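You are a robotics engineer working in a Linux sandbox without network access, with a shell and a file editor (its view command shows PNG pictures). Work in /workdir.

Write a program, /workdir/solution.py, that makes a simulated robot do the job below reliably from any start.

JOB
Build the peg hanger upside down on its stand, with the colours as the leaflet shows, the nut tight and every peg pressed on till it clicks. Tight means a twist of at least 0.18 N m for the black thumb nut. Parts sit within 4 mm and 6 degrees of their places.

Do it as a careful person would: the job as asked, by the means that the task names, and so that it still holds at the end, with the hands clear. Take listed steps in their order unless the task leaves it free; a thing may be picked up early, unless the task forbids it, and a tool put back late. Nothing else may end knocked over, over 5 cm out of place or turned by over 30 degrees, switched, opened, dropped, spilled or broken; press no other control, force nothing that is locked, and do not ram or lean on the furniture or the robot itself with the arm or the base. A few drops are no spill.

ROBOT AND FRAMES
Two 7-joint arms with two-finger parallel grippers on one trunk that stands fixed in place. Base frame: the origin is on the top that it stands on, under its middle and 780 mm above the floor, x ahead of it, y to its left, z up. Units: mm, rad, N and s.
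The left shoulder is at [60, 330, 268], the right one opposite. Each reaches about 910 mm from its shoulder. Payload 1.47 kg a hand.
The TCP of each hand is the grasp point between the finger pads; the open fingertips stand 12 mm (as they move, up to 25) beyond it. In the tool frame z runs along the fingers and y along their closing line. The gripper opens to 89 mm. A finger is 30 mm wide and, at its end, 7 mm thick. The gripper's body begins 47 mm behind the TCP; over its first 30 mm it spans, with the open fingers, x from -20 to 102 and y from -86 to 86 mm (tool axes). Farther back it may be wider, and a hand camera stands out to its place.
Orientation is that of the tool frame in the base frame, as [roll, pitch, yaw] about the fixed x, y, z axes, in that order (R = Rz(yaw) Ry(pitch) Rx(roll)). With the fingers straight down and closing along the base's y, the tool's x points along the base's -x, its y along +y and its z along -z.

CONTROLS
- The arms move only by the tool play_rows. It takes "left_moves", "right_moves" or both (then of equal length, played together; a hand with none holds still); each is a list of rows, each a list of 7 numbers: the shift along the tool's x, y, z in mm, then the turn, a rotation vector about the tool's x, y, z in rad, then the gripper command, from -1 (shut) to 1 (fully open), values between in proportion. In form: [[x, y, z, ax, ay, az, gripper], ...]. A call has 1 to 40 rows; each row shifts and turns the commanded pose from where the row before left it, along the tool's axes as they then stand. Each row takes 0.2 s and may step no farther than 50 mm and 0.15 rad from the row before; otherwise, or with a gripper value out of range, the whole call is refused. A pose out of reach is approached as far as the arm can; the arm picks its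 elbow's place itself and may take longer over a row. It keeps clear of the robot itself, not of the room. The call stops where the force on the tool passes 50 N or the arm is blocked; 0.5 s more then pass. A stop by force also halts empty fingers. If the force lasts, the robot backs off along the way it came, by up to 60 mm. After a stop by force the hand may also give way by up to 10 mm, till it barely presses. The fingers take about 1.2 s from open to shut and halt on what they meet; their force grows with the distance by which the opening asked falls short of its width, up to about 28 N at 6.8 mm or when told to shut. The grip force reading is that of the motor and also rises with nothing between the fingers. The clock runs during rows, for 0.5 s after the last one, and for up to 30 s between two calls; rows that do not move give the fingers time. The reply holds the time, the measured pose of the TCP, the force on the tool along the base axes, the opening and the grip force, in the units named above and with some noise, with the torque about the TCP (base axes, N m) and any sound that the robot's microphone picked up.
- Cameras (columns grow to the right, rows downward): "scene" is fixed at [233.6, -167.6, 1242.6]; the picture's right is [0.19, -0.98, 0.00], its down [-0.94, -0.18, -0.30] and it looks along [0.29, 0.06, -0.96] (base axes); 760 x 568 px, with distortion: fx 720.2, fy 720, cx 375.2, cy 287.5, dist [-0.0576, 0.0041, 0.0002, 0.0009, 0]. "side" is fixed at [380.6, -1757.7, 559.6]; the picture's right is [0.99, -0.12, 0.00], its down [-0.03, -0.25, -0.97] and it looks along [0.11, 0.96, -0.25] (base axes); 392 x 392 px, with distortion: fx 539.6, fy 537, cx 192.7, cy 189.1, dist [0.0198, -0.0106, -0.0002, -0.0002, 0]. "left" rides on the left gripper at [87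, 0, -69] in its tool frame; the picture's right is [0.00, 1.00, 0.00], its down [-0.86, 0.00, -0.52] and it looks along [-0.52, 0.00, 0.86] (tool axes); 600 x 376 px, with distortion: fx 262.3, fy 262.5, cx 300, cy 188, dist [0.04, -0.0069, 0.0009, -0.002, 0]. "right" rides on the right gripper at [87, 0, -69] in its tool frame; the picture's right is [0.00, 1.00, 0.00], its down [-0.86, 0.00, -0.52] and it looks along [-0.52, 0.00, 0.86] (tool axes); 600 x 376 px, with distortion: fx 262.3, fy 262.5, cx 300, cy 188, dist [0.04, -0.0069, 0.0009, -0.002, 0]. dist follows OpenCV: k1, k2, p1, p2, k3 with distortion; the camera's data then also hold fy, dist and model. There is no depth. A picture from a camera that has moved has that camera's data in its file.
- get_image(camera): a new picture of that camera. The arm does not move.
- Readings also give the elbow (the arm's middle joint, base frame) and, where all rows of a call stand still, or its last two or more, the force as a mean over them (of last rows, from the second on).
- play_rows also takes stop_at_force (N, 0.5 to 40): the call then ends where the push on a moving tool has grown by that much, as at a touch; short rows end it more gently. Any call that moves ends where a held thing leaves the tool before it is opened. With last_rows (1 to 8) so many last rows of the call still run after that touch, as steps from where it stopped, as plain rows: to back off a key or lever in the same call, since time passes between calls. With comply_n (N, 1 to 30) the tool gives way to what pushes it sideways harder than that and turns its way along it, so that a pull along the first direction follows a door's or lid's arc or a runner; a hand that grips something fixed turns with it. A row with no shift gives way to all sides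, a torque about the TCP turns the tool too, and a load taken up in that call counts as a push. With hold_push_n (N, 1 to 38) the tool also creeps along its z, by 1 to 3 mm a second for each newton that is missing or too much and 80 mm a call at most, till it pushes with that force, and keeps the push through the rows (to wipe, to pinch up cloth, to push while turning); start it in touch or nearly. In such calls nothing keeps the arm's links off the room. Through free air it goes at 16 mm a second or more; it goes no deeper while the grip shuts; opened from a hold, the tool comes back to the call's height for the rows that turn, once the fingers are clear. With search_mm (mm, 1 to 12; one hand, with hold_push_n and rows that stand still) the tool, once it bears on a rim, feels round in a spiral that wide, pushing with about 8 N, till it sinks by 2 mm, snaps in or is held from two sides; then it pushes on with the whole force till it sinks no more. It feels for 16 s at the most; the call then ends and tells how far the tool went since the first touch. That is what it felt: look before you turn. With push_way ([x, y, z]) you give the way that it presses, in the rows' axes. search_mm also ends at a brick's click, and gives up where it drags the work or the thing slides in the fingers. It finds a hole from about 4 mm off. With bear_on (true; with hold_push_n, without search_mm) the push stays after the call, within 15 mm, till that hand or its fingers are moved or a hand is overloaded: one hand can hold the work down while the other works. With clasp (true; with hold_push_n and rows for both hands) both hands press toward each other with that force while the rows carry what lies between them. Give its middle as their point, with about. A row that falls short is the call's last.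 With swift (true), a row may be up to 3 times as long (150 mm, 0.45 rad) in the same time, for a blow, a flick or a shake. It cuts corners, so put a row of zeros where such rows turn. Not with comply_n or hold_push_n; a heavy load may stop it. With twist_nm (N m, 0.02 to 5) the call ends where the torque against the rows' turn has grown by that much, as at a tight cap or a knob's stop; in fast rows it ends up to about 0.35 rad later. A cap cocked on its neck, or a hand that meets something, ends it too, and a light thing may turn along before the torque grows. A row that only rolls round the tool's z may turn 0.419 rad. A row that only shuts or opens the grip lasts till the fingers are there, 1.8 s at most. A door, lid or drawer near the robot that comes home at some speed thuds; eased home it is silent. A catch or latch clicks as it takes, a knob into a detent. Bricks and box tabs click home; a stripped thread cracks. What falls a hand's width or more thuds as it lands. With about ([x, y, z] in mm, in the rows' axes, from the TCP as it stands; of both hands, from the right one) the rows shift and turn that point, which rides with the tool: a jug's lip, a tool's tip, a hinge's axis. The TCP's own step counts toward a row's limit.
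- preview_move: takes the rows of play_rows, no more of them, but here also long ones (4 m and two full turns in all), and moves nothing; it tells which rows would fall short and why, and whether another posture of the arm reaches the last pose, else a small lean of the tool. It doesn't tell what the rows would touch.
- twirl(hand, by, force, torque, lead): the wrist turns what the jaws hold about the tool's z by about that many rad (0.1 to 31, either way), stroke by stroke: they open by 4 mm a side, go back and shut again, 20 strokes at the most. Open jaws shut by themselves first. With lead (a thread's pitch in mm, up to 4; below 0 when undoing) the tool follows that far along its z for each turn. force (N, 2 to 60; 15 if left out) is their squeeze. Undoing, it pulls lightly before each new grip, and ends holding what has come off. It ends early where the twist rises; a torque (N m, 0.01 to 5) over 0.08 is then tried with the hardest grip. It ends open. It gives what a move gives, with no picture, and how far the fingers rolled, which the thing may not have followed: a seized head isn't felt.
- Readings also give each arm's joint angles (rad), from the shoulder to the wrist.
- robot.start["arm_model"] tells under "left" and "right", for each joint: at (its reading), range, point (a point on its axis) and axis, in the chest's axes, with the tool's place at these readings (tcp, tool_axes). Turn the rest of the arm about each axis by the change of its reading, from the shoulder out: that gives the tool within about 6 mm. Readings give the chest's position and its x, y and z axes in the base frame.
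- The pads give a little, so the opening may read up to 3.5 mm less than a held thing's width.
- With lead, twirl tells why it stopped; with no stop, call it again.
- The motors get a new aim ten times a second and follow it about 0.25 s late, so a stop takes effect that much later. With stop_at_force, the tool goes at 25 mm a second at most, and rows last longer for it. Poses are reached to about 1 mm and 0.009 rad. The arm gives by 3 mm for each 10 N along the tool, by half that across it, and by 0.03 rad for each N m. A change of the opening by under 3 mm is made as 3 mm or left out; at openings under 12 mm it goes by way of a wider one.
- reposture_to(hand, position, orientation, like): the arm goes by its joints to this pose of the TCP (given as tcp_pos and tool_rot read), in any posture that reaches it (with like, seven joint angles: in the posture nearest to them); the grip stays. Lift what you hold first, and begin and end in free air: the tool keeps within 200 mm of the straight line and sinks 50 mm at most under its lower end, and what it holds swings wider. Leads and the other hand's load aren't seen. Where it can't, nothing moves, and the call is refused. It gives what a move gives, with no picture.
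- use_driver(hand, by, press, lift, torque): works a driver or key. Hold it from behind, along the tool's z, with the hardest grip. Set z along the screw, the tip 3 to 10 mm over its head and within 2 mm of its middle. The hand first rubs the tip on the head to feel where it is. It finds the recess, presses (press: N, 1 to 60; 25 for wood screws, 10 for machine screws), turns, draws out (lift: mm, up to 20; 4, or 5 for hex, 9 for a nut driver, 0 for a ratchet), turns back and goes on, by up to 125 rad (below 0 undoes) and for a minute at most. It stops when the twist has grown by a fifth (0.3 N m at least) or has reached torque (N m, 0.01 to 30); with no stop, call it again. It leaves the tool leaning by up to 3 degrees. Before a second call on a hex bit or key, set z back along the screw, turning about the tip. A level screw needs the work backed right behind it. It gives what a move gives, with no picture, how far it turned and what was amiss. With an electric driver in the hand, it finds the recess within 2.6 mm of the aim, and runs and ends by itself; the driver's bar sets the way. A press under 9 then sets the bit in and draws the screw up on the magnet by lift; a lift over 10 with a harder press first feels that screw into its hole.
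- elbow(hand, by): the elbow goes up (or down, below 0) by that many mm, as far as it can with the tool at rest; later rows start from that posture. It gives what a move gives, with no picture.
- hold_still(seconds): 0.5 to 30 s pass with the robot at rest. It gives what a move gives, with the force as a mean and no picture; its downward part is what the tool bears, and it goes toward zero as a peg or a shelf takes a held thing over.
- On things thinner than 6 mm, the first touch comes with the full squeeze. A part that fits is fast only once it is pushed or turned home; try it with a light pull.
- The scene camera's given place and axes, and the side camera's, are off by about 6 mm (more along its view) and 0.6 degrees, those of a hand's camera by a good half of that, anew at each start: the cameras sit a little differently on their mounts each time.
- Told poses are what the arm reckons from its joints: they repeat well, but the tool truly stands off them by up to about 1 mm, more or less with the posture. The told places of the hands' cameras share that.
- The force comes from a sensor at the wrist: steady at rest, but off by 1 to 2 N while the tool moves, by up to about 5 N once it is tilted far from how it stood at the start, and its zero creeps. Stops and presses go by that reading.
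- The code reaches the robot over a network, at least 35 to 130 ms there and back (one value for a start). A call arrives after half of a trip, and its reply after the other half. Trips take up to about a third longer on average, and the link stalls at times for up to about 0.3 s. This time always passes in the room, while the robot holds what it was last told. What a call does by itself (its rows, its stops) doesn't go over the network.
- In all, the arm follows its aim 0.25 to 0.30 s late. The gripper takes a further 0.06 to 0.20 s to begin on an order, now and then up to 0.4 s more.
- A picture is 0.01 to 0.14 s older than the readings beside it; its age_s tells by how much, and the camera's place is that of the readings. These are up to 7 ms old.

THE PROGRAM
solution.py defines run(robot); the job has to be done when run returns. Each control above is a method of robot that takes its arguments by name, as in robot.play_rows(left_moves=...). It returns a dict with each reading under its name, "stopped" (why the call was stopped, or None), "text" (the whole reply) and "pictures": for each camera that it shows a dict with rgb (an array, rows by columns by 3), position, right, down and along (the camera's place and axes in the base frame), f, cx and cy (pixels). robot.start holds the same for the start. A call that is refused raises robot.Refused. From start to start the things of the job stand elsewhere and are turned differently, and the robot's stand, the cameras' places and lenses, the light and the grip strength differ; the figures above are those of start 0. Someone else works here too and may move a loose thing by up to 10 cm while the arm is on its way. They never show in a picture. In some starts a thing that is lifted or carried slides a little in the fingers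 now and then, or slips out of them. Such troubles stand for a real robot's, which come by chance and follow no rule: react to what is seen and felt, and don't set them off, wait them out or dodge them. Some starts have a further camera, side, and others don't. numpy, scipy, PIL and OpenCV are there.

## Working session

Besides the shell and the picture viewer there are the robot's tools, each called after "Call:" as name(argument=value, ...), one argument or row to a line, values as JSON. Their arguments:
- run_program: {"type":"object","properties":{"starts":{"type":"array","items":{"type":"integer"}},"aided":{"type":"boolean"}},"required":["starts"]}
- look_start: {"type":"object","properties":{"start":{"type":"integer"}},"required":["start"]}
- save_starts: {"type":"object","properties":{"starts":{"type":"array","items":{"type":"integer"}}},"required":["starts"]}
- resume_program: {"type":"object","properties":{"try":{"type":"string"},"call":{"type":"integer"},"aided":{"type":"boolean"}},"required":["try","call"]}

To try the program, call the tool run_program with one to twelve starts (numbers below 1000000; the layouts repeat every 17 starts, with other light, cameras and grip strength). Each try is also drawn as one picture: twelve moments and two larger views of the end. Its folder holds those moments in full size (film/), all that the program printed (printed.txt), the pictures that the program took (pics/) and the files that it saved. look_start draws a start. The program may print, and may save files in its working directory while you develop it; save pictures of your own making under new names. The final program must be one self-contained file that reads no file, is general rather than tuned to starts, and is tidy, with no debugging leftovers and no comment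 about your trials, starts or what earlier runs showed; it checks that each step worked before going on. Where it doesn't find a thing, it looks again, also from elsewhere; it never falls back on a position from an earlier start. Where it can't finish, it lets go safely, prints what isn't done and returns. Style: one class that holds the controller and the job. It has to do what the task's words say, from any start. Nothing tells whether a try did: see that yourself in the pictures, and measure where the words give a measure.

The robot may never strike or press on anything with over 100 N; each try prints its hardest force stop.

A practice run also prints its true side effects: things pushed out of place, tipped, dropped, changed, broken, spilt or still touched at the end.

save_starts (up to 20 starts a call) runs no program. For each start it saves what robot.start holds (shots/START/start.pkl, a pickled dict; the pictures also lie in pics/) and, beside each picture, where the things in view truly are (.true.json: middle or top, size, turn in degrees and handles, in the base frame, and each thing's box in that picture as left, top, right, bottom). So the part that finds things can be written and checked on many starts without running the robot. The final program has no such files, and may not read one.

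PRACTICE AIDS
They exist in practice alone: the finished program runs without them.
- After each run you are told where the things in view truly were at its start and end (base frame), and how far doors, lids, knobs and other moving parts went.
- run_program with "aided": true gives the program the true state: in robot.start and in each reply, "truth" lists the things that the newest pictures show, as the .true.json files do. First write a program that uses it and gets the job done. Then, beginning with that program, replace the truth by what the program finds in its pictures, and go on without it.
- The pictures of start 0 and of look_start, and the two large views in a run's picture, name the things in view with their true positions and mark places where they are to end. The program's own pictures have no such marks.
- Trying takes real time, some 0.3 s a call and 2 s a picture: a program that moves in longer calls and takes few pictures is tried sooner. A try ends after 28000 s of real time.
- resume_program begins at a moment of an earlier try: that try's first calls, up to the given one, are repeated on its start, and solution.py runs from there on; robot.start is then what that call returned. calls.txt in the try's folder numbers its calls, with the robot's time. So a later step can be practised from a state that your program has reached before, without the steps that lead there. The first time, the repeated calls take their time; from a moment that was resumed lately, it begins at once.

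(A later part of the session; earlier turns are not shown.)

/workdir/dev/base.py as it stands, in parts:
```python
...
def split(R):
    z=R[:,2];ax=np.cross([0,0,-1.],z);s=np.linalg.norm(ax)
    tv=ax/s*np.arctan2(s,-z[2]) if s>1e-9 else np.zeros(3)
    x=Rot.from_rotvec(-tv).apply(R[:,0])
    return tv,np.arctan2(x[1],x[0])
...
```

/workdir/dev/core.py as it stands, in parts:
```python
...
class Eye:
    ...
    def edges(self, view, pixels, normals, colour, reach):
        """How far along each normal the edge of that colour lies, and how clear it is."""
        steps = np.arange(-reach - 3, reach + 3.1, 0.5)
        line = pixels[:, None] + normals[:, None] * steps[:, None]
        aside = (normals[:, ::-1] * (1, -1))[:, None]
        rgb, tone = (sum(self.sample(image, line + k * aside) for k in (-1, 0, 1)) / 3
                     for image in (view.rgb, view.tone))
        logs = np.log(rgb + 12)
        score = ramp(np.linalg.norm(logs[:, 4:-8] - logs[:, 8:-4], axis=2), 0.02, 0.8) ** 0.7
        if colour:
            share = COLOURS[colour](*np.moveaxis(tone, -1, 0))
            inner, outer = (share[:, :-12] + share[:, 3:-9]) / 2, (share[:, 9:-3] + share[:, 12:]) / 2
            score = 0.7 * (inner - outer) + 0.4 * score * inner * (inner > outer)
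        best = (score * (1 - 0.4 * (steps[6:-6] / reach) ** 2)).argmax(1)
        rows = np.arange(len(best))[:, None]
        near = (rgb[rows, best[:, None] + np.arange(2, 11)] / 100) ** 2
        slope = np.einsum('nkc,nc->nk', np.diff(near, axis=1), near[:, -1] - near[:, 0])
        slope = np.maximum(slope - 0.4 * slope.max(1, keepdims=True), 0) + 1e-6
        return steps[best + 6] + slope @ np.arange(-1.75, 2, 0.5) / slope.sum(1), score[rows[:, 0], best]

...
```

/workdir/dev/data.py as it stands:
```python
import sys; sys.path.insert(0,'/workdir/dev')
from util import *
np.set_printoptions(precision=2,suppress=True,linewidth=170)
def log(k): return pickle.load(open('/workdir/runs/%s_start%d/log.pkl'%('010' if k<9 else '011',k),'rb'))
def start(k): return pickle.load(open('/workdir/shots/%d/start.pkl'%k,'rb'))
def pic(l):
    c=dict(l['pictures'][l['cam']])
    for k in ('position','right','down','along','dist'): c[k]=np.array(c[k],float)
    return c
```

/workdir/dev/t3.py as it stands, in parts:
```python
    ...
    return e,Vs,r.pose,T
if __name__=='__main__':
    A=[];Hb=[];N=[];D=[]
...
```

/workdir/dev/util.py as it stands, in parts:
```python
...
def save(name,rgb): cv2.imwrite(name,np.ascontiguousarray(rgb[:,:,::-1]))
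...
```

```bash
cd /workdir/dev; cat > a_head.py <<'E'
"""Builds the peg hanger upside down on its stand, with the right hand and its camera.

Poses are 4 x 4 matrices in the base frame; lengths are in mm, angles in rad, forces in N.
Each part is a few convex shapes whose outlines are fitted to the edges in the pictures,
and a few boxes that keep the hand clear of it.
"""
import itertools
from types import SimpleNamespace

import cv2
import numpy as np
from scipy.spatial.transform import Rotation

X, Y, Z = np.eye(3)
DEGREE = np.pi / 180
QUARTER = np.pi / 2
inverse, norm = np.linalg.inv, np.linalg.norm


def frame(position=(0, 0, 0), turn=(0, 0, 0)):
    """A pose from a position and a rotation vector."""
    pose = np.eye(4)
    pose[:3, :3] = cv2.Rodrigues(np.array(turn, float))[0]
    pose[:3, 3] = position
    return pose


def spin(angle):
    return frame(turn=angle * Z)


def shifted(pose, shift):
    return frame(shift) @ pose


def carry(pose, points):
    return np.asarray(points, float) @ pose[:3, :3].T + pose[:3, 3]


def turn_of(pose):
    return Rotation.from_matrix(pose[:3, :3]).as_rotvec()


def apart(first, second):
    return norm(first[:3, 3] - second[:3, 3])


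def unit(vectors):
    return vectors / (norm(vectors, axis=-1, keepdims=True) + 1e-12)


def ramp(value, low, high):
    return np.clip((value - low) / (high - low), 0, 1)


def heading(vector):
    return np.arctan2(vector[1], vector[0])


def wrap(angle, period=2 * np.pi):
    return (angle + period / 2) % period - period / 2


def pointing_down(yaw, pitch=0.0):
    """A tool with its x toward yaw and its fingers leaning that way by pitch."""
    return spin(yaw) @ frame(turn=np.pi * X) @ frame(turn=pitch * Y)


def block(xs, ys, zs, yaw=0.0):
    """The corners of a box."""
    return carry(spin(yaw), list(itertools.product(xs, ys, zs)))


def drum(radius, zs, x=0.0, y=0.0):
    """Points on the rims of an upright cylinder."""
    angles = np.linspace(0, 2 * np.pi, 48, endpoint=False)
    return np.array([(x + radius * np.cos(a), y + radius * np.sin(a), z) for z in zs for a in angles])


def drum_blocks(radius, zs):
    return [block((-radius, radius), (-0.42 * radius, 0.42 * radius), zs, k * QUARTER / 2) for k in range(4)]


def solids(blocks):
    """Boxes as their centres, unit axes and half sizes."""
    corners = np.reshape(blocks, (-1, 8, 3))
    edges = corners[:, [4, 2, 1]] - corners[:, :1]
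    return corners.mean(1), unit(edges), norm(edges, axis=2) / 2


def gap(first, second):
    """A lower bound of the distance between two sets of boxes, below 0 where they overlap."""
    (centre_a, axes_a, half_a), (centre_b, axes_b, half_b) = solids(first), solids(second)
    near = norm(centre_a[:, None] - centre_b, axis=2) - norm(half_a, axis=1)[:, None] - norm(half_b, axis=1)
    a, b = np.nonzero(near < 50)
    crossed = np.cross(axes_a[a, :, None], axes_b[b, None]).reshape(-1, 9, 3)
    ways = np.concatenate([axes_a[a], axes_b[b], unit(crossed + 1e-6 * axes_a[a, :1])], axis=1)
    spans = np.concatenate([axes_a[a] * half_a[a, :, None], axes_b[b] * half_b[b, :, None]], axis=1)
    between = abs(ways @ (centre_b[b] - centre_a[a])[..., None])[..., 0]
    return (between - abs(ways @ spans.transpose(0, 2, 1)).sum(2)).max(1).min(initial=50.0)


def hidden(eye, points, blocks, margin=1.5):
    """Which points lie behind one of the boxes, seen from the eye."""
    result, rays = np.zeros(len(points), bool), (points - eye).T
    for centre, axes, half in zip(*solids(blocks)):
        start, way = (axes @ (eye - centre))[:, None], axes @ rays + 1e-9
        first, second = ((side * (half[:, None] + margin) - start) / way for side in (-1, 1))
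        enter, leave = np.minimum(first, second).max(0), np.maximum(first, second).min(0)
        result |= (enter < leave) & (enter < 1) & (leave > 0)
    return result


def fingertip(opening):
    """How far the fingers stand beyond the TCP."""
    return np.interp(opening, (0, 14, 26, 40, 60, 66, 89), (24.3, 25.2, 25.0, 24.2, 21.2, 19.5, 12.2))


def finger_blocks(opening, tip=None):
    tip, inner = tip or fingertip(opening), opening / 2
    knuckle = np.interp(opening, (0, 26, 40, 66, 89), (50, 61, 67, 76, 83))
    back = np.interp(opening, (0, 26, 40, 66, 89), (38, 43, 48, 56, 66))
    root = fingertip(opening)
    return [block(xs, (side * inner, side * outer), zs) for side in (-1, 1) for xs, outer, zs in (
        ((-15, 15), inner + 7, (root - 11, tip)),
        ((-15, 15), inner + 13, (root - 38, tip - 11)),
        ((-15, 15), inner + 18, (-80, tip - 36)),
        ((-9, 9), (inner + 22 + knuckle) / 2, (-80, root - 48)),
        ((-9, 9), knuckle, (-120, 12 - back)))]


def greyness(red, blue, far, near):
    return ramp(np.hypot(red + 0.17, blue - 0.33), far, near)


def share_of_peak(values):
    return values / (values.max(1, keepdims=True) + 0.03)


# How much a pixel belongs to a colour, from its log ratios red/green and blue/green and its
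# log brightness, each taken against the board's wood. The last three compare along a line.
COLOURS = {
    'wood': lambda r, b, v: ramp(np.hypot(r, 0.7 * b), 0.16, 0.07),
    'green': lambda r, b, v: ramp(-r - 0.7 * np.maximum(b, 0), 0.1, 0.5),
    'yellow': lambda r, b, v: ramp(-b, 0.1, 0.5),
    'blue': lambda r, b, v: ramp(b, 0.42, 0.65),
    'red': lambda r, b, v: ramp(r, 0.4, 0.7),
    'brown': lambda r, b, v: ramp(4 * r - 0.6 * v, 0.1, 1.0),
    'pale': lambda r, b, v: ramp(v + np.minimum(r, 0), -0.4, 0.3),
    'paper': lambda r, b, v: ramp(np.hypot(r + 0.12, b - 0.23), 0.2, 0.07) * ramp(v, -0.6, -0.2),
    'grey': lambda r, b, v: greyness(r, b, 0.34, 0.06),
    'plain grey': lambda r, b, v: greyness(r, b, 0.18, 0.07) * ramp(v, -0.9, -0.55),
    'black': lambda r, b, v: greyness(r, b, 0.22, 0.1) * ramp(v, 0.5, 0.1),
    'lit grey': lambda r, b, v: share_of_peak(greyness(r, b, 0.34, 0.06) * np.exp(v)),
    'light': lambda r, b, v: ramp(v - v.max(1, keepdims=True), -0.5, 0),
    'dark': lambda r, b, v: ramp(v - v.min(1, keepdims=True), 0.7, 0),
}

# The hand's body, its rear box, the camera with its strut, and the wrist, in the tool frame.
HAND = [block((-23, 31), (-51, 51), (-150, -45)), block((-58, 0), (-21, 21), (-150, -80)),
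        block((72, 110), (-14, 14), (-150, -62)), block((0, 80), (-14, 14), (-150, -88)),
        block((-45, 45), (-45, 45), (-300, -120))]
# The arm's span to its wrist; the wrist lies this far behind the TCP and this far aside.
ARM_SPAN, WRIST_BEHIND, WRIST_ASIDE = 632, 247, 76

# The stand's frame lies in the middle of the hub's plate, with its x along the board.
STAND_HEIGHT, BOARD_THICKNESS = 80, 9
BOARD_X, BOARD_Y = (-370, 370), (-180, 140)
STAND = [block((-40, 40), (-40, 40), (-STAND_HEIGHT, -8))] + [
    block((108, 128), (-14, 14), (-STAND_HEIGHT, 0), (k + 0.5) * QUARTER) for k in range(4)]
STAND_OUTLINES = [(shape, 'brown') for shape in STAND] + [
    (drum(2.4, (-5, -2), 35.8 * np.cos(a), 35.8 * np.sin(a)), 'pale')
    for a in np.radians([22.5, -22.5, 90, -90, 157.5, -157.5])]

# The hub's frame has its x toward a pin. Heights are those of a part's underside over the plate.
PIN_RADIUS, ARM_HOLE, ARM_STUDS = 21, -59, (-5, 53)
DISC_HEIGHT, NUT_HEIGHT, THREAD_START, STEM_HEIGHT, STUD_HEIGHT, THREAD_PITCH = 12, 20, 28, 35, 8, 1.25
HUB = drum_blocks(32, (-8, 5)) + [block((-4, 4), (-4, 4), (0, STEM_HEIGHT + STUD_HEIGHT))]
HUB_RIM = [(drum(32, (-8, 0)), 'green')]
HUB_OUTLINES = HUB_RIM + [(block((18.5, 29.8), (8 * side, 10 * side), (4.2, 4.21), k * QUARTER), 'light')
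                          for k in range(4) for side in (-1, 1)]

# The leaflet's frame lies in the middle of its foot, with its y up the sheet.
LEAFLET_WIDTH, LEAFLET_LENGTH, LEAFLET_SLOPE = 420, 297, 58.4 * DEGREE
SHEET = block((-LEAFLET_WIDTH / 2, LEAFLET_WIDTH / 2), (0, LEAFLET_LENGTH), (-3, 0))
LEAFLET_PROP = carry(frame(turn=-LEAFLET_SLOPE * X), block((-210, 210), (165, 260), (0, 260)))

# A part's frame lies in the middle of its underside. It is looked for by its colour at the
# given heights, in a footprint of half length, half width and corner radius.
PEG_COLOURS = ('red', 'yellow', 'blue')
PEG_SHAPE = np.vstack([drum(5.3, (0,))] + [block((-half, half), (-6, 6), (z,))
                                           for half, z in ((7.5, 12), (6.5, 50), (3, 60))])
PARTS = {
    'arm': SimpleNamespace(
        size=(135, 14, 12), colour='plain grey', heights=(10,), footprint=(67.5, 7, 0),
        blocks=[block((-67.5, 67.5), (-7, 7), (0, 12))]
        + [block((x - 2.3, x + 2.3), (-2.3, 2.3), (12, 20)) for x in ARM_STUDS],
        rough=[(block((-67.5, 67.5), (-7, 7), (0, 12)), 'grey')],
        fine=[(block((-67.05, 67.05), (-6.55, 6.55), (12, 12.01)), 'lit grey'), (drum(3, (12,), ARM_HOLE), 'dark')]
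        + [(drum(2.2, (12, 18), x), 'dark') for x in ARM_STUDS]),
    'disc': SimpleNamespace(
        size=(56, 56, 8), colour='green', heights=(6,), footprint=(28, 28, 28), blocks=drum_blocks(28, (0, 8)),
        rough=[(drum(27.8, (0, 8)), 'green')], fine=[(drum(27.8, (0, 8)), 'green'), (drum(5, (8,)), None)]),
    'nut': SimpleNamespace(
        size=(28, 28, 13), colour='black', heights=(8,), footprint=(14, 14, 14), blocks=drum_blocks(14, (0, 13)),
        rough=[(drum(14.1, (0, 13)), 'grey')], fine=[(drum(14.1, (0, 13)), 'grey'), (drum(4.3, (13,)), None)]),
    **{colour: SimpleNamespace(
        size=(15, 12, 60), colour=colour, heights=(12, 30, 48), footprint=(7, 7, 7),
        blocks=[block((-7.5, 7.5), (-6.5, 6.5), (0, 60))], rough=[(PEG_SHAPE, colour)], fine=[(PEG_SHAPE, colour)])
       for colour in PEG_COLOURS},
}


class PegHangerBuilder:
    def __init__(self, robot):
        self.robot, self.reading = robot, robot.start
        self.aim, self.opening = self.tool, self.width
        self.shoulder = np.add(robot.start['arm_model']['right']['point'][0], robot.start['chest position'])
        self.camera_in_tool = inverse(self.tool) @ self.told_pose(robot.start['pictures']['right'])
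        self.mount_error = np.eye(4)
        self.wood = {}
        self.stand = self.hub = self.leaflet = self.held = None
        self.loose, self.built = [], []

    @property
    def tool(self):
        turn = Rotation.from_euler('xyz', self.reading['right_tool_rot']).as_rotvec()
        return frame(self.reading['right_tcp_pos'], turn)

    @property
    def width(self):
        return self.reading['right_grip_width']

    @property
    def force(self):
        return np.array(self.reading['right_ft_force'], float)

    @property
    def board(self):
        return self.stand @ frame(-STAND_HEIGHT * Z)

E
cat > b_see.py <<'E'
    # Pictures

    @staticmethod
    def told_pose(picture):
        pose = frame(picture['position'])
        left, _, right = np.linalg.svd(np.array([picture[axis] for axis in ('right', 'down', 'along')]).T)
        pose[:3, :3] = left @ right
        return pose

    def take_view(self, camera='right'):
        """A new picture, with its colours measured against the board's wood."""
        picture = self.robot.get_image(camera=camera)['pictures'][camera]
        rgb = np.asarray(picture['rgb'], np.float32)
        red, green, blue = cv2.split(np.log(cv2.GaussianBlur(rgb, (0, 0), 0.7) + 8))
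        tone = cv2.merge([red - green, blue - green, green])
        if camera not in self.wood:
            wood, pixels = np.float32([0.16, -0.3, 5.0]), tone[::4, ::4].reshape(-1, 3)
            for radius in (0.15, 0.1, 0.06, 0.06):
                near = (norm(pixels[:, :2] - wood[:2], axis=1) < radius) & (pixels[:, 2] > 4.3)
                wood = np.median(pixels[near], axis=0) if near.any() else wood
            self.wood[camera] = wood
        pose, riding = self.told_pose(picture), camera == 'right'
        tool = pose @ inverse(self.camera_in_tool)
        return SimpleNamespace(
            pose=pose, riding=riding, tool=tool, rgb=rgb, tone=tone - self.wood[camera],
            focus=np.array([picture['f'], picture.get('fy', picture['f'])]),
            centre=np.array([picture['cx'], picture['cy']]), lens=picture.get('dist', (0, 0, 0, 0)),
            fingers=list(carry(tool, finger_blocks(self.width))) if riding else [])

    def camera(self, view, mount_error=None):
        if not view.riding:
            return view.pose
        return view.pose @ (self.mount_error if mount_error is None else mount_error)

    def project(self, view, points, mount_error=None):
        camera = self.camera(view, mount_error)
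        local = (points - camera[:3, 3]) @ camera[:3, :3]
        x, y = np.moveaxis(local[..., :2] / np.maximum(local[..., 2:], 1.0), -1, 0)
        k1, k2, p1, p2 = view.lens[:4]
        square = np.minimum(x * x + y * y, 3.0)
        gain = 1 + k1 * square + k2 * square ** 2 + 2 * p1 * y + 2 * p2 * x
        return np.stack([x * gain + p2 * square, y * gain + p1 * square], -1) * view.focus + view.centre

    @staticmethod
    def sample(image, pixels):
        columns, rows = np.moveaxis(np.clip(pixels, -10, 5000).astype(np.float32), -1, 0)
        return cv2.remap(image, columns, rows, cv2.INTER_LINEAR, borderMode=cv2.BORDER_REPLICATE)

    def in_sight(self, view, points, blocks=()):
        pixels = self.project(view, points)
        seen = ((pixels > 4) & (pixels < np.array(view.rgb.shape[1::-1]) - 5)).all(1)
        seen[seen] = ~hidden(self.camera(view)[:3, 3], points[seen], view.fingers + list(blocks))
        return seen

    def paint(self, views, points, colour, blocks=()):
        """How much each point of a grid shows the colour, and whether any view sees it."""
        total, weights = np.zeros((2,) + points.shape[:2], np.float32)
        for view in views:
            seen = self.in_sight(view, points.reshape(-1, 3), blocks).reshape(points.shape[:2])
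            weight = seen * (300 / norm(points - view.pose[:3, 3], axis=2)) ** 3
            total += weight * COLOURS[colour](*cv2.split(self.sample(view.tone, self.project(view, points))))
            weights += weight
        return total / (weights + 1e-9), weights > 0

    def search(self, views, plane, xs, ys, colour, footprint, heights=(0,), yaws=(0,), blocks=(), step=2.0):
        """Places on a plane where the colour fills the footprint but not its surroundings, best first."""
        x, y = np.meshgrid(np.arange(*xs, step), np.arange(*ys, step))
        layers = [self.paint(views, carry(plane, np.dstack([x, y, np.full_like(x, z)])), colour, blocks)
                  for z in heights]
        seen = np.any([layer[1] for layer in layers], axis=0).astype(np.float32)
        shown = np.min([np.where(layer[1], layer[0], 1) for layer in layers], axis=0) * seen
        length, width, radius = footprint
        span = np.arange(-((length + 6 * step) // step), (length + 6 * step) // step + 1) * step
        offsets = np.dstack(np.meshgrid(span, span))
        scores = []
        for yaw in yaws:
            beyond = abs(offsets @ spin(yaw)[:2, :2]) - (length - radius, width - radius)
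            distance = norm(np.maximum(beyond, 0), axis=2) + np.minimum(beyond.max(2), 0) - radius
            (inside, inside_seen), (around, around_seen) = (
                [cv2.filter2D(image, -1, np.float32(mask / mask.sum()), borderType=cv2.BORDER_CONSTANT)
                 for image in (shown, seen)]
                for mask in (distance < -step / 2, (distance > 2 * step) & (distance < 5 * step)))
            scores.append(inside / np.maximum(inside_seen, 0.7) - around / np.maximum(around_seen, 0.3))
        best, yaw_index = np.max(scores, axis=0), np.argmax(scores, axis=0)
        places = []
        while len(places) < 12 and best.max() > 0.25:
            at = np.unravel_index(best.argmax(), best.shape)
            place = frame((x[at], y[at], 0), yaws[yaw_index[at]] * Z)
            places.append(plane @ place)
            local = abs(carry(inverse(place), np.dstack([x, y, 0 * x])))
            best[(local[..., 0] < length + 8) & (local[..., 1] < width + 5)] = 0
        return places

    def outline(self, view, pose, shape, blocks):
        """The points in sight on a convex shape's outline, with their pixels and outward normals."""
        local = carry(inverse(self.camera(view)) @ pose, shape)
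        if local[:, 2].min() < 15:
            return None
        flat = np.float32(local[:, :2] / local[:, 2:] * view.focus)
        ring = cv2.convexHull(flat, returnPoints=False)[:, 0]
        ring = np.append(ring, ring[0])
        along = np.append(0, np.cumsum(norm(np.diff(flat[ring], axis=0), axis=1)))
        stops = np.linspace(0, along[-1], int(np.clip(along[-1] / 3, 10, 160)), endpoint=False)
        before, points, after = (
            np.stack([np.interp((stops + shift) % along[-1], along, axis) for axis in shape[ring].T], 1)
            for shift in (-1.5, 0, 1.5))
        first, pixels, last = (self.project(view, carry(pose, row)) for row in (before, points, after))
        keep = (unit(pixels - first) * unit(last - pixels)).sum(1) > 0.75
        keep &= self.in_sight(view, carry(pose, points), blocks)
        return (points[keep], pixels[keep], unit(last - first)[keep, ::-1] * (1, -1)) if keep.any() else None

    def edges(self, view, pixels, normals, colour, reach):
        """Where on each normal the edge of that colour lies, and how clear it is."""
        steps = np.arange(-reach - 3, reach + 3.1, 0.5)
        line = pixels[:, None] + normals[:, None] * steps[:, None]
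        aside = (normals[:, ::-1] * (1, -1))[:, None]
        rgb, tone = (sum(self.sample(image, line + k * aside) for k in (-1, 0, 1)) / 3
                     for image in (view.rgb, view.tone))
        logs = np.log(rgb + 12)
        score = ramp(norm(logs[:, 4:-8] - logs[:, 8:-4], axis=2), 0.02, 0.8) ** 0.7
        if colour:
            share = COLOURS[colour](*cv2.split(tone))
            inner, outer = (share[:, :-12] + share[:, 3:-9]) / 2, (share[:, 9:-3] + share[:, 12:]) / 2
            score = 0.7 * (inner - outer) + 0.4 * score * inner * (inner > outer)
        best = (score * (1 - 0.4 * (steps[6:-6] / reach) ** 2)).argmax(1)
        rows = np.arange(len(best))
        light = (rgb[rows[:, None], best[:, None] + np.arange(2, 11)] / 100) ** 2
        slope = np.einsum('nkc,nc->nk', np.diff(light, axis=1), light[:, -1] - light[:, 0])
        slope = np.maximum(slope - 0.4 * slope.max(1, keepdims=True), 0) + 1e-9
        offsets = steps[best + 6] + slope @ np.arange(-1.75, 2, 0.5) / slope.sum(1)
        return pixels + normals * offsets[:, None], ramp(score[rows, best], 0.12, 0.4)

    def align(self, views, outlines, pose, spread, reaches=(8, 5, 3, 2), blocks=(), calibrate=False):
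        """Move a body until its outlines lie on the edges in the views.

        spread is how far each of its shifts and turns may be off, reaches how many pixels each round
        looks for edges. With calibrate, the error of the hand camera's mount is fitted as well.
        The result tells which share of the outlines was confirmed, in all and shape by shape.
        """
        edge_blur, mount_spread = 0.4, (6, 6, 6, 0.012, 0.012, 0.012) if calibrate else ()
        spread = np.concatenate([spread, mount_spread, [edge_blur]])
        state, fit = np.zeros(len(spread)), SimpleNamespace(pose=pose, support=0.0, count=0, shares={})

        def poses(values):
            values = values * spread
            return pose @ frame(values[:3], values[3:6]), (
                frame(values[6:9], values[9:12]) if calibrate else self.mount_error)

        def misses(values):
            body, mount_error = poses(values)
            return edge_blur * values[-1] + np.concatenate([
                ((self.project(view, carry(body, points), mount_error) - found) * normals).sum(1)
                for view, points, found, normals in matches])

        for reach in reaches:
            matches, clarity, owners = [], [], []
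            for view, (index, (shape, colour)) in itertools.product(views, enumerate(outlines)):
                line = self.outline(view, fit.pose, shape, blocks)
                if line:
                    points, pixels, normals = line
                    found, clear = self.edges(view, pixels, normals, colour, reach)
                    matches.append((view, points, found, normals))
                    clarity += list(clear)
                    owners += [index] * len(clear)
            if not matches:
                break
            miss, clarity, change = misses(state), np.array(clarity), np.zeros(len(state))
            slopes = np.stack([misses(state + 1e-3 * step) - miss for step in np.eye(len(state))], 1) * 1e3
            for scale in np.geomspace(reach, max(0.2 * reach, 0.8), 6):
                weighted = slopes.T * 0.3 * clarity / (1 + ((miss + slopes @ change) / scale) ** 2) ** 2
                change = -np.linalg.solve(weighted @ slopes + np.eye(len(state)), weighted @ miss + state)
            state += change
            fit.pose, self.mount_error = poses(state)
            good = (abs(miss + slopes @ change) < 1.3) & (clarity > 0.3)
            fit.support, fit.count = good.mean(), good.sum()
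            fit.shares = {index: good[np.equal(owners, index)].mean() for index in set(owners)}
        return fit

    # Finding things

    def fixed_blocks(self):
        """The stand, the leaflet and what is built so far."""
        blocks = list(carry(self.stand, STAND)) + list(carry(self.hub, HUB))
        if self.leaflet is not None:
            blocks += list(carry(self.leaflet, [SHEET, LEAFLET_PROP]))
        return blocks + self.blocks_of(self.built)

    @staticmethod
    def blocks_of(parts):
        return [corners for part in parts for corners in carry(part.pose, PARTS[part.name].blocks)]

    def guess_stands(self, views):
        """Green discs of the hub's size with a wooden board round them, best first."""
        plate_level = frame((STAND_HEIGHT + BOARD_THICKNESS) * Z)
        x, y = np.meshgrid(np.arange(BOARD_X[0] - 35, BOARD_X[1] + 36, 10.0),
                           np.arange(BOARD_Y[0] - 35, BOARD_Y[1] + 36, 10.0))
        on_board = (x > BOARD_X[0]) & (x < BOARD_X[1]) & (y > BOARD_Y[0]) & (y < BOARD_Y[1])
        grid, guesses = np.dstack([x, y, np.full_like(x, -STAND_HEIGHT)]), []

        def board_score(pose):
            wood = self.paint(views, carry(pose, grid), 'wood')[0]
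            return wood[on_board].mean() - wood[~on_board].mean()

        for place in self.search(views, plate_level, (100, 900), (-700, 700), 'green', (32, 32, 32), step=3.0)[:6]:
            for step, count in ((6 * DEGREE, 30), (DEGREE, 4)):
                place = max((place @ spin(k * step) for k in range(-count, count + 1)), key=board_score)
            guesses.append(place)
        return [place for place in sorted(guesses, key=board_score, reverse=True) if board_score(place) > 0.2]

    def calibrate(self, views):
        """Fit the stand's place and the camera's mount together; True if the stand is confirmed."""
        rim = self.align(views, HUB_RIM, self.stand, (20, 20, 1, 0, 0, 0), (30, 15, 8, 3), calibrate=True)
        fit = self.align(views, STAND_OUTLINES, rim.pose, (20, 20, 2, 0, 0, 0.1), (14, 8, 5, 3, 2), calibrate=True)
        self.stand, self.hub = fit.pose, fit.pose @ frame(0.5 * Z, QUARTER / 2 * Z)
        return fit.support > 0.55 and self.measure_hub(views)

    def measure_hub(self, views, blocks=()):
        """The hub has some play in its stand, so it is measured anew by its rim and ribs."""
        blocks = self.blocks_of(self.built) + list(blocks)
        rim = self.align(views, HUB_RIM, self.hub, (1.5, 1.5, 0, 0, 0, 0), (5, 3), blocks)
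        fit = self.align(views, HUB_OUTLINES, rim.pose, (1, 1, 0, 0, 0, 0.03), (3, 2, 2), blocks)
        if fit.support > 0.5 and fit.count > 25:
            self.hub = fit.pose
        return self.hub is fit.pose

    def find_leaflet(self, views):
        """Its foot is where paper meets the board; the sheet's outline gives the rest."""
        blocks, half = list(carry(self.stand, STAND)), LEAFLET_WIDTH / 2
        fits = []
        for place in self.search(views, self.board, (-450, 450), (20, 260), 'paper', (half, 30, 0),
                                 yaws=np.radians(np.arange(-20, 21, 2)), blocks=blocks, step=4.0)[:4]:
            guess = place @ frame(-30 * Y, LEAFLET_SLOPE * X)
            fits.append(self.align(views, [(SHEET, 'paper')], guess, (20, 10, 10, 0.05, 0.02, 0.05),
                                   (25, 15, 8, 4, 3), blocks))
        best = max(fits, key=lambda fit: fit.count, default=None)
        if best and best.support > 0.4:
            self.leaflet = best.pose
        return self.leaflet is not None

    def read_leaflet(self, views):
        """The peg colours from the middle outward, by their spread in the picture of the finished hanger."""
        x, y = np.meshgrid(np.arange(-66, 66, 0.7), np.arange(12, 98, 0.7))
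        points, blocks = carry(self.leaflet, np.dstack([x, y, 0 * x])), list(carry(self.stand, STAND))
        hues, votes = {'red': 0, 'yellow': -62, 'blue': 118}, []
        for view in views:
            seen = self.in_sight(view, points.reshape(-1, 3), blocks).reshape(x.shape)
            if seen.mean() < 0.7:
                continue
            tone = self.sample(view.tone, self.project(view, points))
            red, blue, _ = cv2.split(tone - np.median(tone[seen], axis=0))
            inked = seen & (np.hypot(red, blue) > 0.22)
            spreads = {}
            for colour, hue in hues.items():
                match = inked & (abs(wrap(np.arctan2(blue, red) - hue * DEGREE)) < 22 * DEGREE)
                match = cv2.erode(np.uint8(match), np.ones((3, 3))) > 0
                if match.sum() > 10:
                    spreads[colour] = np.ptp(np.percentile(x[match], (3, 97)))
            if len(spreads) == len(hues) and np.diff(sorted(spreads.values())).min() > 15:
                votes.append(tuple(sorted(spreads, key=spreads.get)))
        return max(votes, key=votes.count, default=None)

    def ground_under(self, pose):
        """The height of the board or, beside it, of the table."""
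        x, y, _ = carry(inverse(self.board), pose[:3, 3])
        on_board = BOARD_X[0] < x < BOARD_X[1] and BOARD_Y[0] < y < BOARD_Y[1]
        return self.board[2, 3] - (0 if on_board else BOARD_THICKNESS)

    def examine(self, name, guess, views, blocks):
        """The pose of a part near the guess, lying level or propped on an edge; None if it is not there."""
        model, fits = PARTS[name], []
        tips = 0 if name == 'arm' else 0.3
        yaw_spread = {'arm': 0.1, 'disc': 0, 'nut': 0}.get(name, 0.5)
        free = self.align(views, model.rough, guess, (6, 6, 6, tips, 0.3, yaw_spread), (10, 7, 5, 3, 3), blocks)
        if free.support < 0.35:
            return None
        level = frame((*free.pose[:2, 3], self.ground_under(free.pose)), heading(free.pose[:, 0]) * Z)
        for yaw in {'arm': (0, np.pi), 'disc': (0,), 'nut': (0,)}.get(name, (0, QUARTER)):
            for pose, spread, bonus in ((level, (3, 3, 0.7, 0, 0, yaw_spread), 0.06),
                                        (free.pose, (3, 3, 3, tips, 0.1, yaw_spread), 0)):
                fit = self.align(views, model.fine, pose @ spin(yaw), spread, (5, 3, 2, 2), blocks)
                fit.score = (fit.support + np.mean(list(fit.shares.values()) or [0])) / 2 + bonus
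                fits.append(fit)
        best = max(fits, key=lambda fit: fit.score)
        self.last = best
        return best.pose if best.score > 0.62 and best.count > 20 else None

    def find(self, name, views, near=None):
        """Note the loose parts of that name that the views show, and forget those that are gone."""
        model, blocks, found = PARTS[name], self.fixed_blocks(), []
        xs, ys = np.add(BOARD_X, (-110, 110)), np.add(BOARD_Y, (-60, 110))
        if near is not None:
            xs, ys = (value + np.array([-190, 190]) for value in carry(inverse(self.board), near[:3, 3])[:2])
        yaws = np.radians(np.arange(0, 180, 4)) if name == 'arm' else (0,)
        for guess in self.search(views, self.board, xs, ys, model.colour, model.footprint, model.heights, yaws, blocks):
            close = sorted(views, key=lambda view: apart(view.pose, guess))
            close = [view for view in close if self.in_sight(view, carry(guess, [10 * Z]), blocks)[0]][:4]
            pose = self.examine(name, guess, close, blocks)
            if pose is not None and all(apart(pose, part.pose) > 10 for part in found):
                found.append(SimpleNamespace(name=name, pose=pose, fit=self.last))

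        def gone(part):
            return part.name == name and any(
                self.in_sight(view, carry(part.pose, [10 * Z]), blocks)[0] for view in views)

        self.loose = [part for part in self.loose if not gone(part)] + found

E
cat > off.py <<'E'
from data import *
import time,sys
exec(open('a_head.py').read()+open('b_see.py').read())
class Fake:
    def __init__(s,k): s.start=start(k)
    def get_image(s,camera): return {'pictures':{camera:s.pic}}
def views(b,L):
    o=[]
    for l in L:
        b.robot.pic=l['pictures'][l['cam']];o.append(b.take_view(l['cam']))
    return o
def setup(k):
    L=log(k);b=PegHangerBuilder(Fake(k));g=b.guess_stands(views(b,L[:1]))
    V=views(b,[L[4]]+[l for l in L if l['cam']=='right'])[1:]
    b.stand=g[0];ok=b.calibrate(V[1:10])
    T=list({(t['name'],tuple(t['centre'])):t for l in L for t in l['truth']}.values())
    return b,V,T,g,ok
if __name__=='__main__':
  for k in eval(sys.argv[1]):
    t0=time.time();b,V,T,g,ok=setup(k);S=V[:11]
    print(k,[(x[:2,3].round().tolist(),round(heading(x[:,0])/DEGREE)) for x in g],ok,b.stand[:3,3],'hub %.2f'%(heading(b.hub[:,0])/DEGREE),end=' ')
    lf=b.find_leaflet(S);rel=inverse(b.board)@b.leaflet if lf else np.eye(4)
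    print('leaf',rel[:3,3].round(),Rotation.from_matrix(rel[:3,:3]).as_euler('xyz',degrees=True).round(1),b.read_leaflet(S) if lf else None,'%.1fs'%(time.time()-t0))
    for n in PARTS:
        b.find(n,S);tt=[t for t in T if n+' ' in t['name']+' '];o=[]
        for p in b.loose:
            if p.name!=n: continue
            c=carry(p.pose,[0,0,10 if n=='arm' else PARTS[n].size[2]/2]);t=min(tt,key=lambda t:norm(t['centre']-c))
            e=norm(t['centre']-c);dy=wrap(heading(p.pose[:,0])/DEGREE-t['yaw'],360 if n=='arm' else 180) if n not in('nut','disc') else 0
            tl=np.arccos(p.pose[2,2])/DEGREE
            o.append(('%.2f'%p.fit.score)+('!!e%.0f,y%.0f,t%.0f/%s,n%d'%(e,dy,tl,t['tilt'],p.fit.count) if e>2.5 or abs(dy)>(2 if n=='arm' else 7) or abs(tl-t['tilt'])>3 else ''))
        print('  ',n,*o,'MISSING' if len(o)<{'arm':4,'yellow':4,'blue':4}.get(n,1) else '',end='')
    print('  %.1fs'%(time.time()-t0))
E
python -c "
from data import *
s=start(0);print(s.keys());print(s['arm_model']['right']['point'][:2],s['chest position'])"
(python off.py "range(0,9)" > o1.txt 2>&1 &  python off.py "range(9,17)" > o2.txt 2>&1; wait); cat o1.txt o2.txt
```

```text
dict_keys(['stopped', 'text', 'time', 'left_tcp_pos', 'left_tool_rot', 'left_ft_force', 'left_wrist_torque', 'left_grip_width', 'left_grasp_force', 'left_joint angles', 'left_elbow', 'right_tcp_pos', 'right_tool_rot', 'right_ft_force', 'right_wrist_torque', 'right_grip_width', 'right_grasp_force', 'right_joint angles', 'right_elbow', 'chest position', 'chest axes', 'pictures', 'arm_model'])
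[[60.0, -330.0, 0.0], [60.0, -330.0, 0.0]] [0.0, 0.0, 268.1]
0 [([493.0, -46.0], 45), ([439.0, -145.0], -138)] True [489.57 -36.83  88.24] hub 89.63 leaf [-11. 104.   8.] [57.   0.3  1.9] ('red', 'yellow', 'blue') 1.7s
   arm 1.03 1.05 1.02 1.02    disc 1.03    nut 0.77!!e3,y0,t37/39,n85 0.66!!e205,y0,t84/39,n103    red 0.92    yellow 0.94 1.00 0.98 1.03    blue 0.90 0.95 0.98 0.70   19.7s
1 [([493.0, -34.0], 45), ([409.0, -304.0], 130)] True [491.06 -37.32  89.14] hub 89.68 leaf [ -9. 105.   7.] [57.   0.1  3.1] ('red', 'yellow', 'blue') 1.5s
   arm 1.05 1.02 1.03 1.02 0.67!!e74,y180,t0/0,n220    disc 0.99    nut 1.03 0.62!!e178,y0,t38/0,n73    red 0.98!!e1,y10,t0/0,n92    yellow 0.96 1.03 0.94 1.04    blue 0.97 0.95 0.97 0.70   16.4s
2 [([502.0, -37.0], 44), ([331.0, -337.0], -127)] True [490.22 -38.67  87.47] hub 89.63 leaf [ -9. 105.   7.] [57.   0.4  3.3] ('red', 'yellow', 'blue') 1.6s
   arm 1.03 1.04 0.94 1.02    disc 1.06    nut MISSING   red 0.90!!e2,y7,t0/0,n89    yellow 0.90 0.93 0.98 1.01    blue 0.87 0.96 0.98!!e3,y3,t0/0,n130 0.70   14.4s
3 [([493.0, -46.0], 44), ([268.0, -322.0], -137)] True [490.43 -37.45  89.21] hub 89.66 leaf [ -9. 105.   8.] [57.1  0.3  2.8] ('red', 'yellow', 'blue') 2.0s
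   arm 0.98 1.02 1.00 1.01    disc 0.96    nut 1.01 0.81!!e225,y0,t107/0,n123    red 0.91!!e1,y10,t0/0,n88    yellow 0.90 0.95 0.95 1.03    blue 0.88 1.00 0.98 0.68   14.4s
4 [([499.0, -37.0], 45), ([403.0, -349.0], 118)] True [490.06 -37.37  88.53] hub 89.76 leaf [ -8. 105.   7.] [57.2  0.3  3.2] ('red', 'yellow', 'blue') 2.1s
   arm 1.04 0.96 1.01 0.99    disc 1.00    nut 0.96    red 0.92!!e1,y10,t0/0,n90    yellow 0.92 0.97 0.94 1.02    blue 0.87 0.96 0.99 0.68   13.8s
5 [([478.0, -31.0], 44)] True [490.57 -38.69  88.3 ] hub 89.74 leaf [-10. 104.   8.] [57.2  0.4  2.5] ('red', 'yellow', 'blue') 2.3s
   arm 1.02 0.99 0.99 1.06 0.62!!e75,y177,t0/0,n68    disc 1.02    nut 0.84    red 0.92!!e3,y8,t0/0,n91    yellow 0.91!!e3,y-1,t0/0,n94 0.98 0.97 1.01    blue 0.89 0.97 1.00 0.68   18.0s
6 [([490.0, -37.0], 45)] True [490.97 -36.52  87.97] hub 89.72 leaf [-14. 102.   8.] [56.9 -0.1  0.6] ('red', 'yellow', 'blue') 1.6s
   arm 1.05 1.02 1.04 1.02    disc 0.90!!e3,y0,t18/18,n163    nut 0.99 0.73!!e238,y0,t86/0,n85    red 0.87!!e1,y8,t0/0,n87    yellow 0.94 1.00 0.99 1.01    blue 0.89 0.95 0.97 0.67   16.3s
7 [([496.0, -40.0], 44), ([322.0, -241.0], 46)] True [490.23 -37.03  88.4 ] hub 89.70 leaf [ -9. 104.   8.] [57.1  0.3  2.7] ('red', 'yellow', 'blue') 1.7s
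   arm 1.02 0.99 1.02 0.82!!e2,y-0,t4/19,n302    disc 1.06    nut 0.84 0.74!!e186,y0,t40/0,n79    red 0.94!!e1,y9,t0/0,n97    yellow 0.94 1.01 0.97 1.02    blue 0.88 0.97 0.99 0.68   17.1s
8 [([481.0, -31.0], 45), ([442.0, -319.0], 135)] True [490.2  -37.85  88.96] hub 89.83 leaf [-10. 105.   7.] [57.1  0.3  2.9] ('red', 'yellow', 'blue') 1.8s
   arm 1.04 1.03 1.04 1.00    disc 1.03    nut 1.01 0.67!!e155,y0,t61/0,n98    red 0.93!!e2,y9,t0/0,n90    yellow 0.91 0.95 0.95 1.01    blue 0.86 1.00 0.99 0.70   14.6s
9 [([487.0, -46.0], 45), ([364.0, -211.0], -137)] True [489.09 -36.74  87.9 ] hub 89.69 leaf [ -8. 105.   8.] [57.1  0.4  3.4] ('red', 'yellow', 'blue') 1.8s
   arm 1.00 1.02 1.02 1.01    disc 1.02    nut 0.97!!e3,y0,t0/0,n132 0.67!!e168,y0,t67/0,n107    red 0.92!!e2,y9,t0/0,n88    yellow 0.91 0.96 0.94 1.00    blue 0.88 0.99 0.99 0.70   15.8s
10 [([478.0, -37.0], 45), ([550.0, -124.0], -136)] True [489.79 -37.55  88.58] hub 89.81 leaf [-10. 105.   8.] [57.   0.4  2.8] ('red', 'yellow', 'blue') 2.0s
   arm 1.05 0.98 1.05 1.00 0.64!!e65,y180,t0/0,n218    disc 0.81    nut 1.01    red 0.93    yellow 0.97 0.95 0.97 1.01    blue 0.87 0.96 0.99 0.67   19.3s
11 [([487.0, -43.0], 44), ([451.0, -343.0], 132)] True [490.8  -36.72  88.85] hub 89.71 leaf [ -8. 106.   8.] [57.2  0.2  3.4] ('red', 'yellow', 'blue') 1.6s
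   arm 1.04 1.00 0.97 1.01 0.73!!e77,y0,t0/0,n28    disc 1.00    nut 0.98 0.68!!e69,y0,t67/0,n113 0.76!!e141,y0,t92/0,n88    red 0.93!!e0,y9,t0/0,n93    yellow 0.89 0.98 0.93 1.02    blue 0.86 0.99 0.99 0.69   17.4s
12 [([496.0, -34.0], 45), ([382.0, -358.0], 109)] True [491.11 -38.4   90.15] hub 89.72 leaf [-13. 103.   7.] [57.3  0.1  1.8] ('red', 'yellow', 'blue') 1.4s
   arm 1.00 1.01 1.03 0.98    disc 1.02    nut 1.00 0.77!!e313,y0,t67/0,n81 0.68!!e284,y0,t62/0,n69    red 0.95!!e3,y8,t0/0,n96    yellow 0.95 1.01 0.93 0.99    blue 0.86 0.98!!e3,y0,t0/0,n112 0.97!!e3,y4,t0/0,n123 0.68   15.7s
13 [([484.0, -46.0], 45), ([547.0, -121.0], -146)] True [490.45 -37.46  88.18] hub 89.87 leaf [-12. 104.   8.] [57.   0.2  1.8] ('red', 'yellow', 'blue') 1.5s
   arm 1.02 1.03 1.04 1.05 0.64!!e74,y179,t0/0,n206    disc 0.90    nut 0.79!!e274,y0,t96/26,n94    red 0.95    yellow 0.91 0.99 0.97 1.03    blue 0.86 0.95 0.99 0.69   15.4s
14 [([490.0, -49.0], 45), ([322.0, -241.0], 178)] True [491.05 -37.24  88.89] hub 89.81 leaf [-11. 104.   7.] [57.1  0.1  2.2] ('red', 'yellow', 'blue') 1.5s
   arm 0.98 1.05 1.02 1.00    disc 1.04    nut 0.97    red 0.90    yellow 1.00 0.96 0.84!!e38,y-88,t6/0,n21 0.97 1.00    blue 0.89 0.89 1.01 0.78   21.7s
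15 [([493.0, -43.0], 45), ([604.0, -181.0], -144)] True [491.12 -37.85  89.17] hub 89.74 leaf [ -9. 105.   7.] [57.1  0.2  3.1] ('red', 'yellow', 'blue') 2.2s
   arm 0.99 0.97 1.00 1.01    disc 1.01    nut 0.95 0.68!!e140,y0,t89/0,n88    red 0.91!!e1,y8,t0/0,n92    yellow 0.90 0.99 0.92 1.01    blue 0.86 0.95 0.98 0.69   17.5s
16 [([481.0, -31.0], 44), ([532.0, -115.0], -147)] True [491.13 -36.65  88.05] hub 89.79 leaf [-11. 105.   7.] [57.1  0.   2.3] ('red', 'yellow', 'blue') 1.8s
   arm 1.01 1.03 1.03 1.04    disc 0.93    nut 0.96    red 0.88!!e1,y8,t0/0,n83    yellow 0.90 0.98 0.95 1.03    blue 0.91 0.98 0.97 0.67   19.3s
```

```bash
cd /workdir/dev; cat > crops.py <<'E'
from off import *
def crop(b,v,c,r=45,s=3,fit=None,shapes=None):
    u=b.project(v,np.array([c],float))[0];im=cv2.getRectSubPix(v.rgb,(2*r,2*r),tuple(map(float,u)));im=cv2.resize(im,None,fx=s,fy=s,interpolation=cv2.INTER_CUBIC).clip(0,255).astype(np.uint8)
    if fit is not None:
        for sh,col in shapes:
            l=b.outline(v,fit,sh,b.fixed_blocks())
            if l:
                for q in l[1]: cv2.circle(im,tuple(np.round((q-u+r)*s-.5).astype(int)),1,(255,0,255),-1)
    return im
E
python - <<'E'
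from crops import *
rows=[]
for k,n in ((2,'nut'),(13,'nut'),(7,'arm'),(5,'nut'),(10,'disc')):
    b,V,T,g,ok=setup(k);S=V[:11];b.find_leaflet(S);b.find(n,S)
    t=max([t for t in T if n in t['name']],key=lambda t:t['tilt']);c=np.array(t['centre']);print(k,t,carry(inverse(b.board),c))
    vs=[v for v in sorted(S,key=lambda v:norm(v.pose[:3,3]-c)) if b.in_sight(v,c[None],b.fixed_blocks())[0]][:6]
    p=min(b.loose,key=lambda p:norm(p.pose[:3,3]-c),default=None)
    ims=[crop(b,v,c,*((75,2) if n=='arm' else (30,5)),p.pose if p else None,PARTS[n].fine) for v in vs];rows.append(np.hstack(ims+[0*ims[0]]*(6-len(ims))))
save('../pics/c2_k.png',np.vstack(rows))
E
```

```text
2 {'name': 'black thumb nut', 'centre': [385.0, -393.0, 16.0], 'size': [28.0, 28.0, 13.0], 'yaw': 149.0, 'tilt': 0, 'foot_top_z': [9.0, 22.0]} [-323.89 -178.08    8.53]
13 {'name': 'black thumb nut', 'centre': [562.0, -232.0, 12.0], 'size': [28.0, 28.0, 13.0], 'yaw': -178.0, 'tilt': 26, 'foot_top_z': [-3.0, 27.0]} [ -86.32 -188.46    3.82]
7 {'name': 'grey hanger arm', 'centre': [266.0, -348.0, 17.0], 'size': [135.0, 14.0, 20.0], 'yaw': 147.0, 'tilt': 19, 'foot_top_z': [0.0, 33.0]} [-378.09  -63.47    8.6 ]
5 {'name': 'black thumb nut', 'centre': [344.0, -115.0, 16.0], 'size': [28.0, 28.0, 13.0], 'yaw': 28.0, 'tilt': 0, 'foot_top_z': [9.0, 22.0]} [-157.93   48.62    7.7 ]
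10 {'name': 'green clamp disc', 'centre': [550.0, -118.0, 13.0], 'size': [56.0, 56.0, 8.0], 'yaw': 122.0, 'tilt': 0, 'foot_top_z': [9.0, 17.0]} [-13.77 -99.53   4.42]
```

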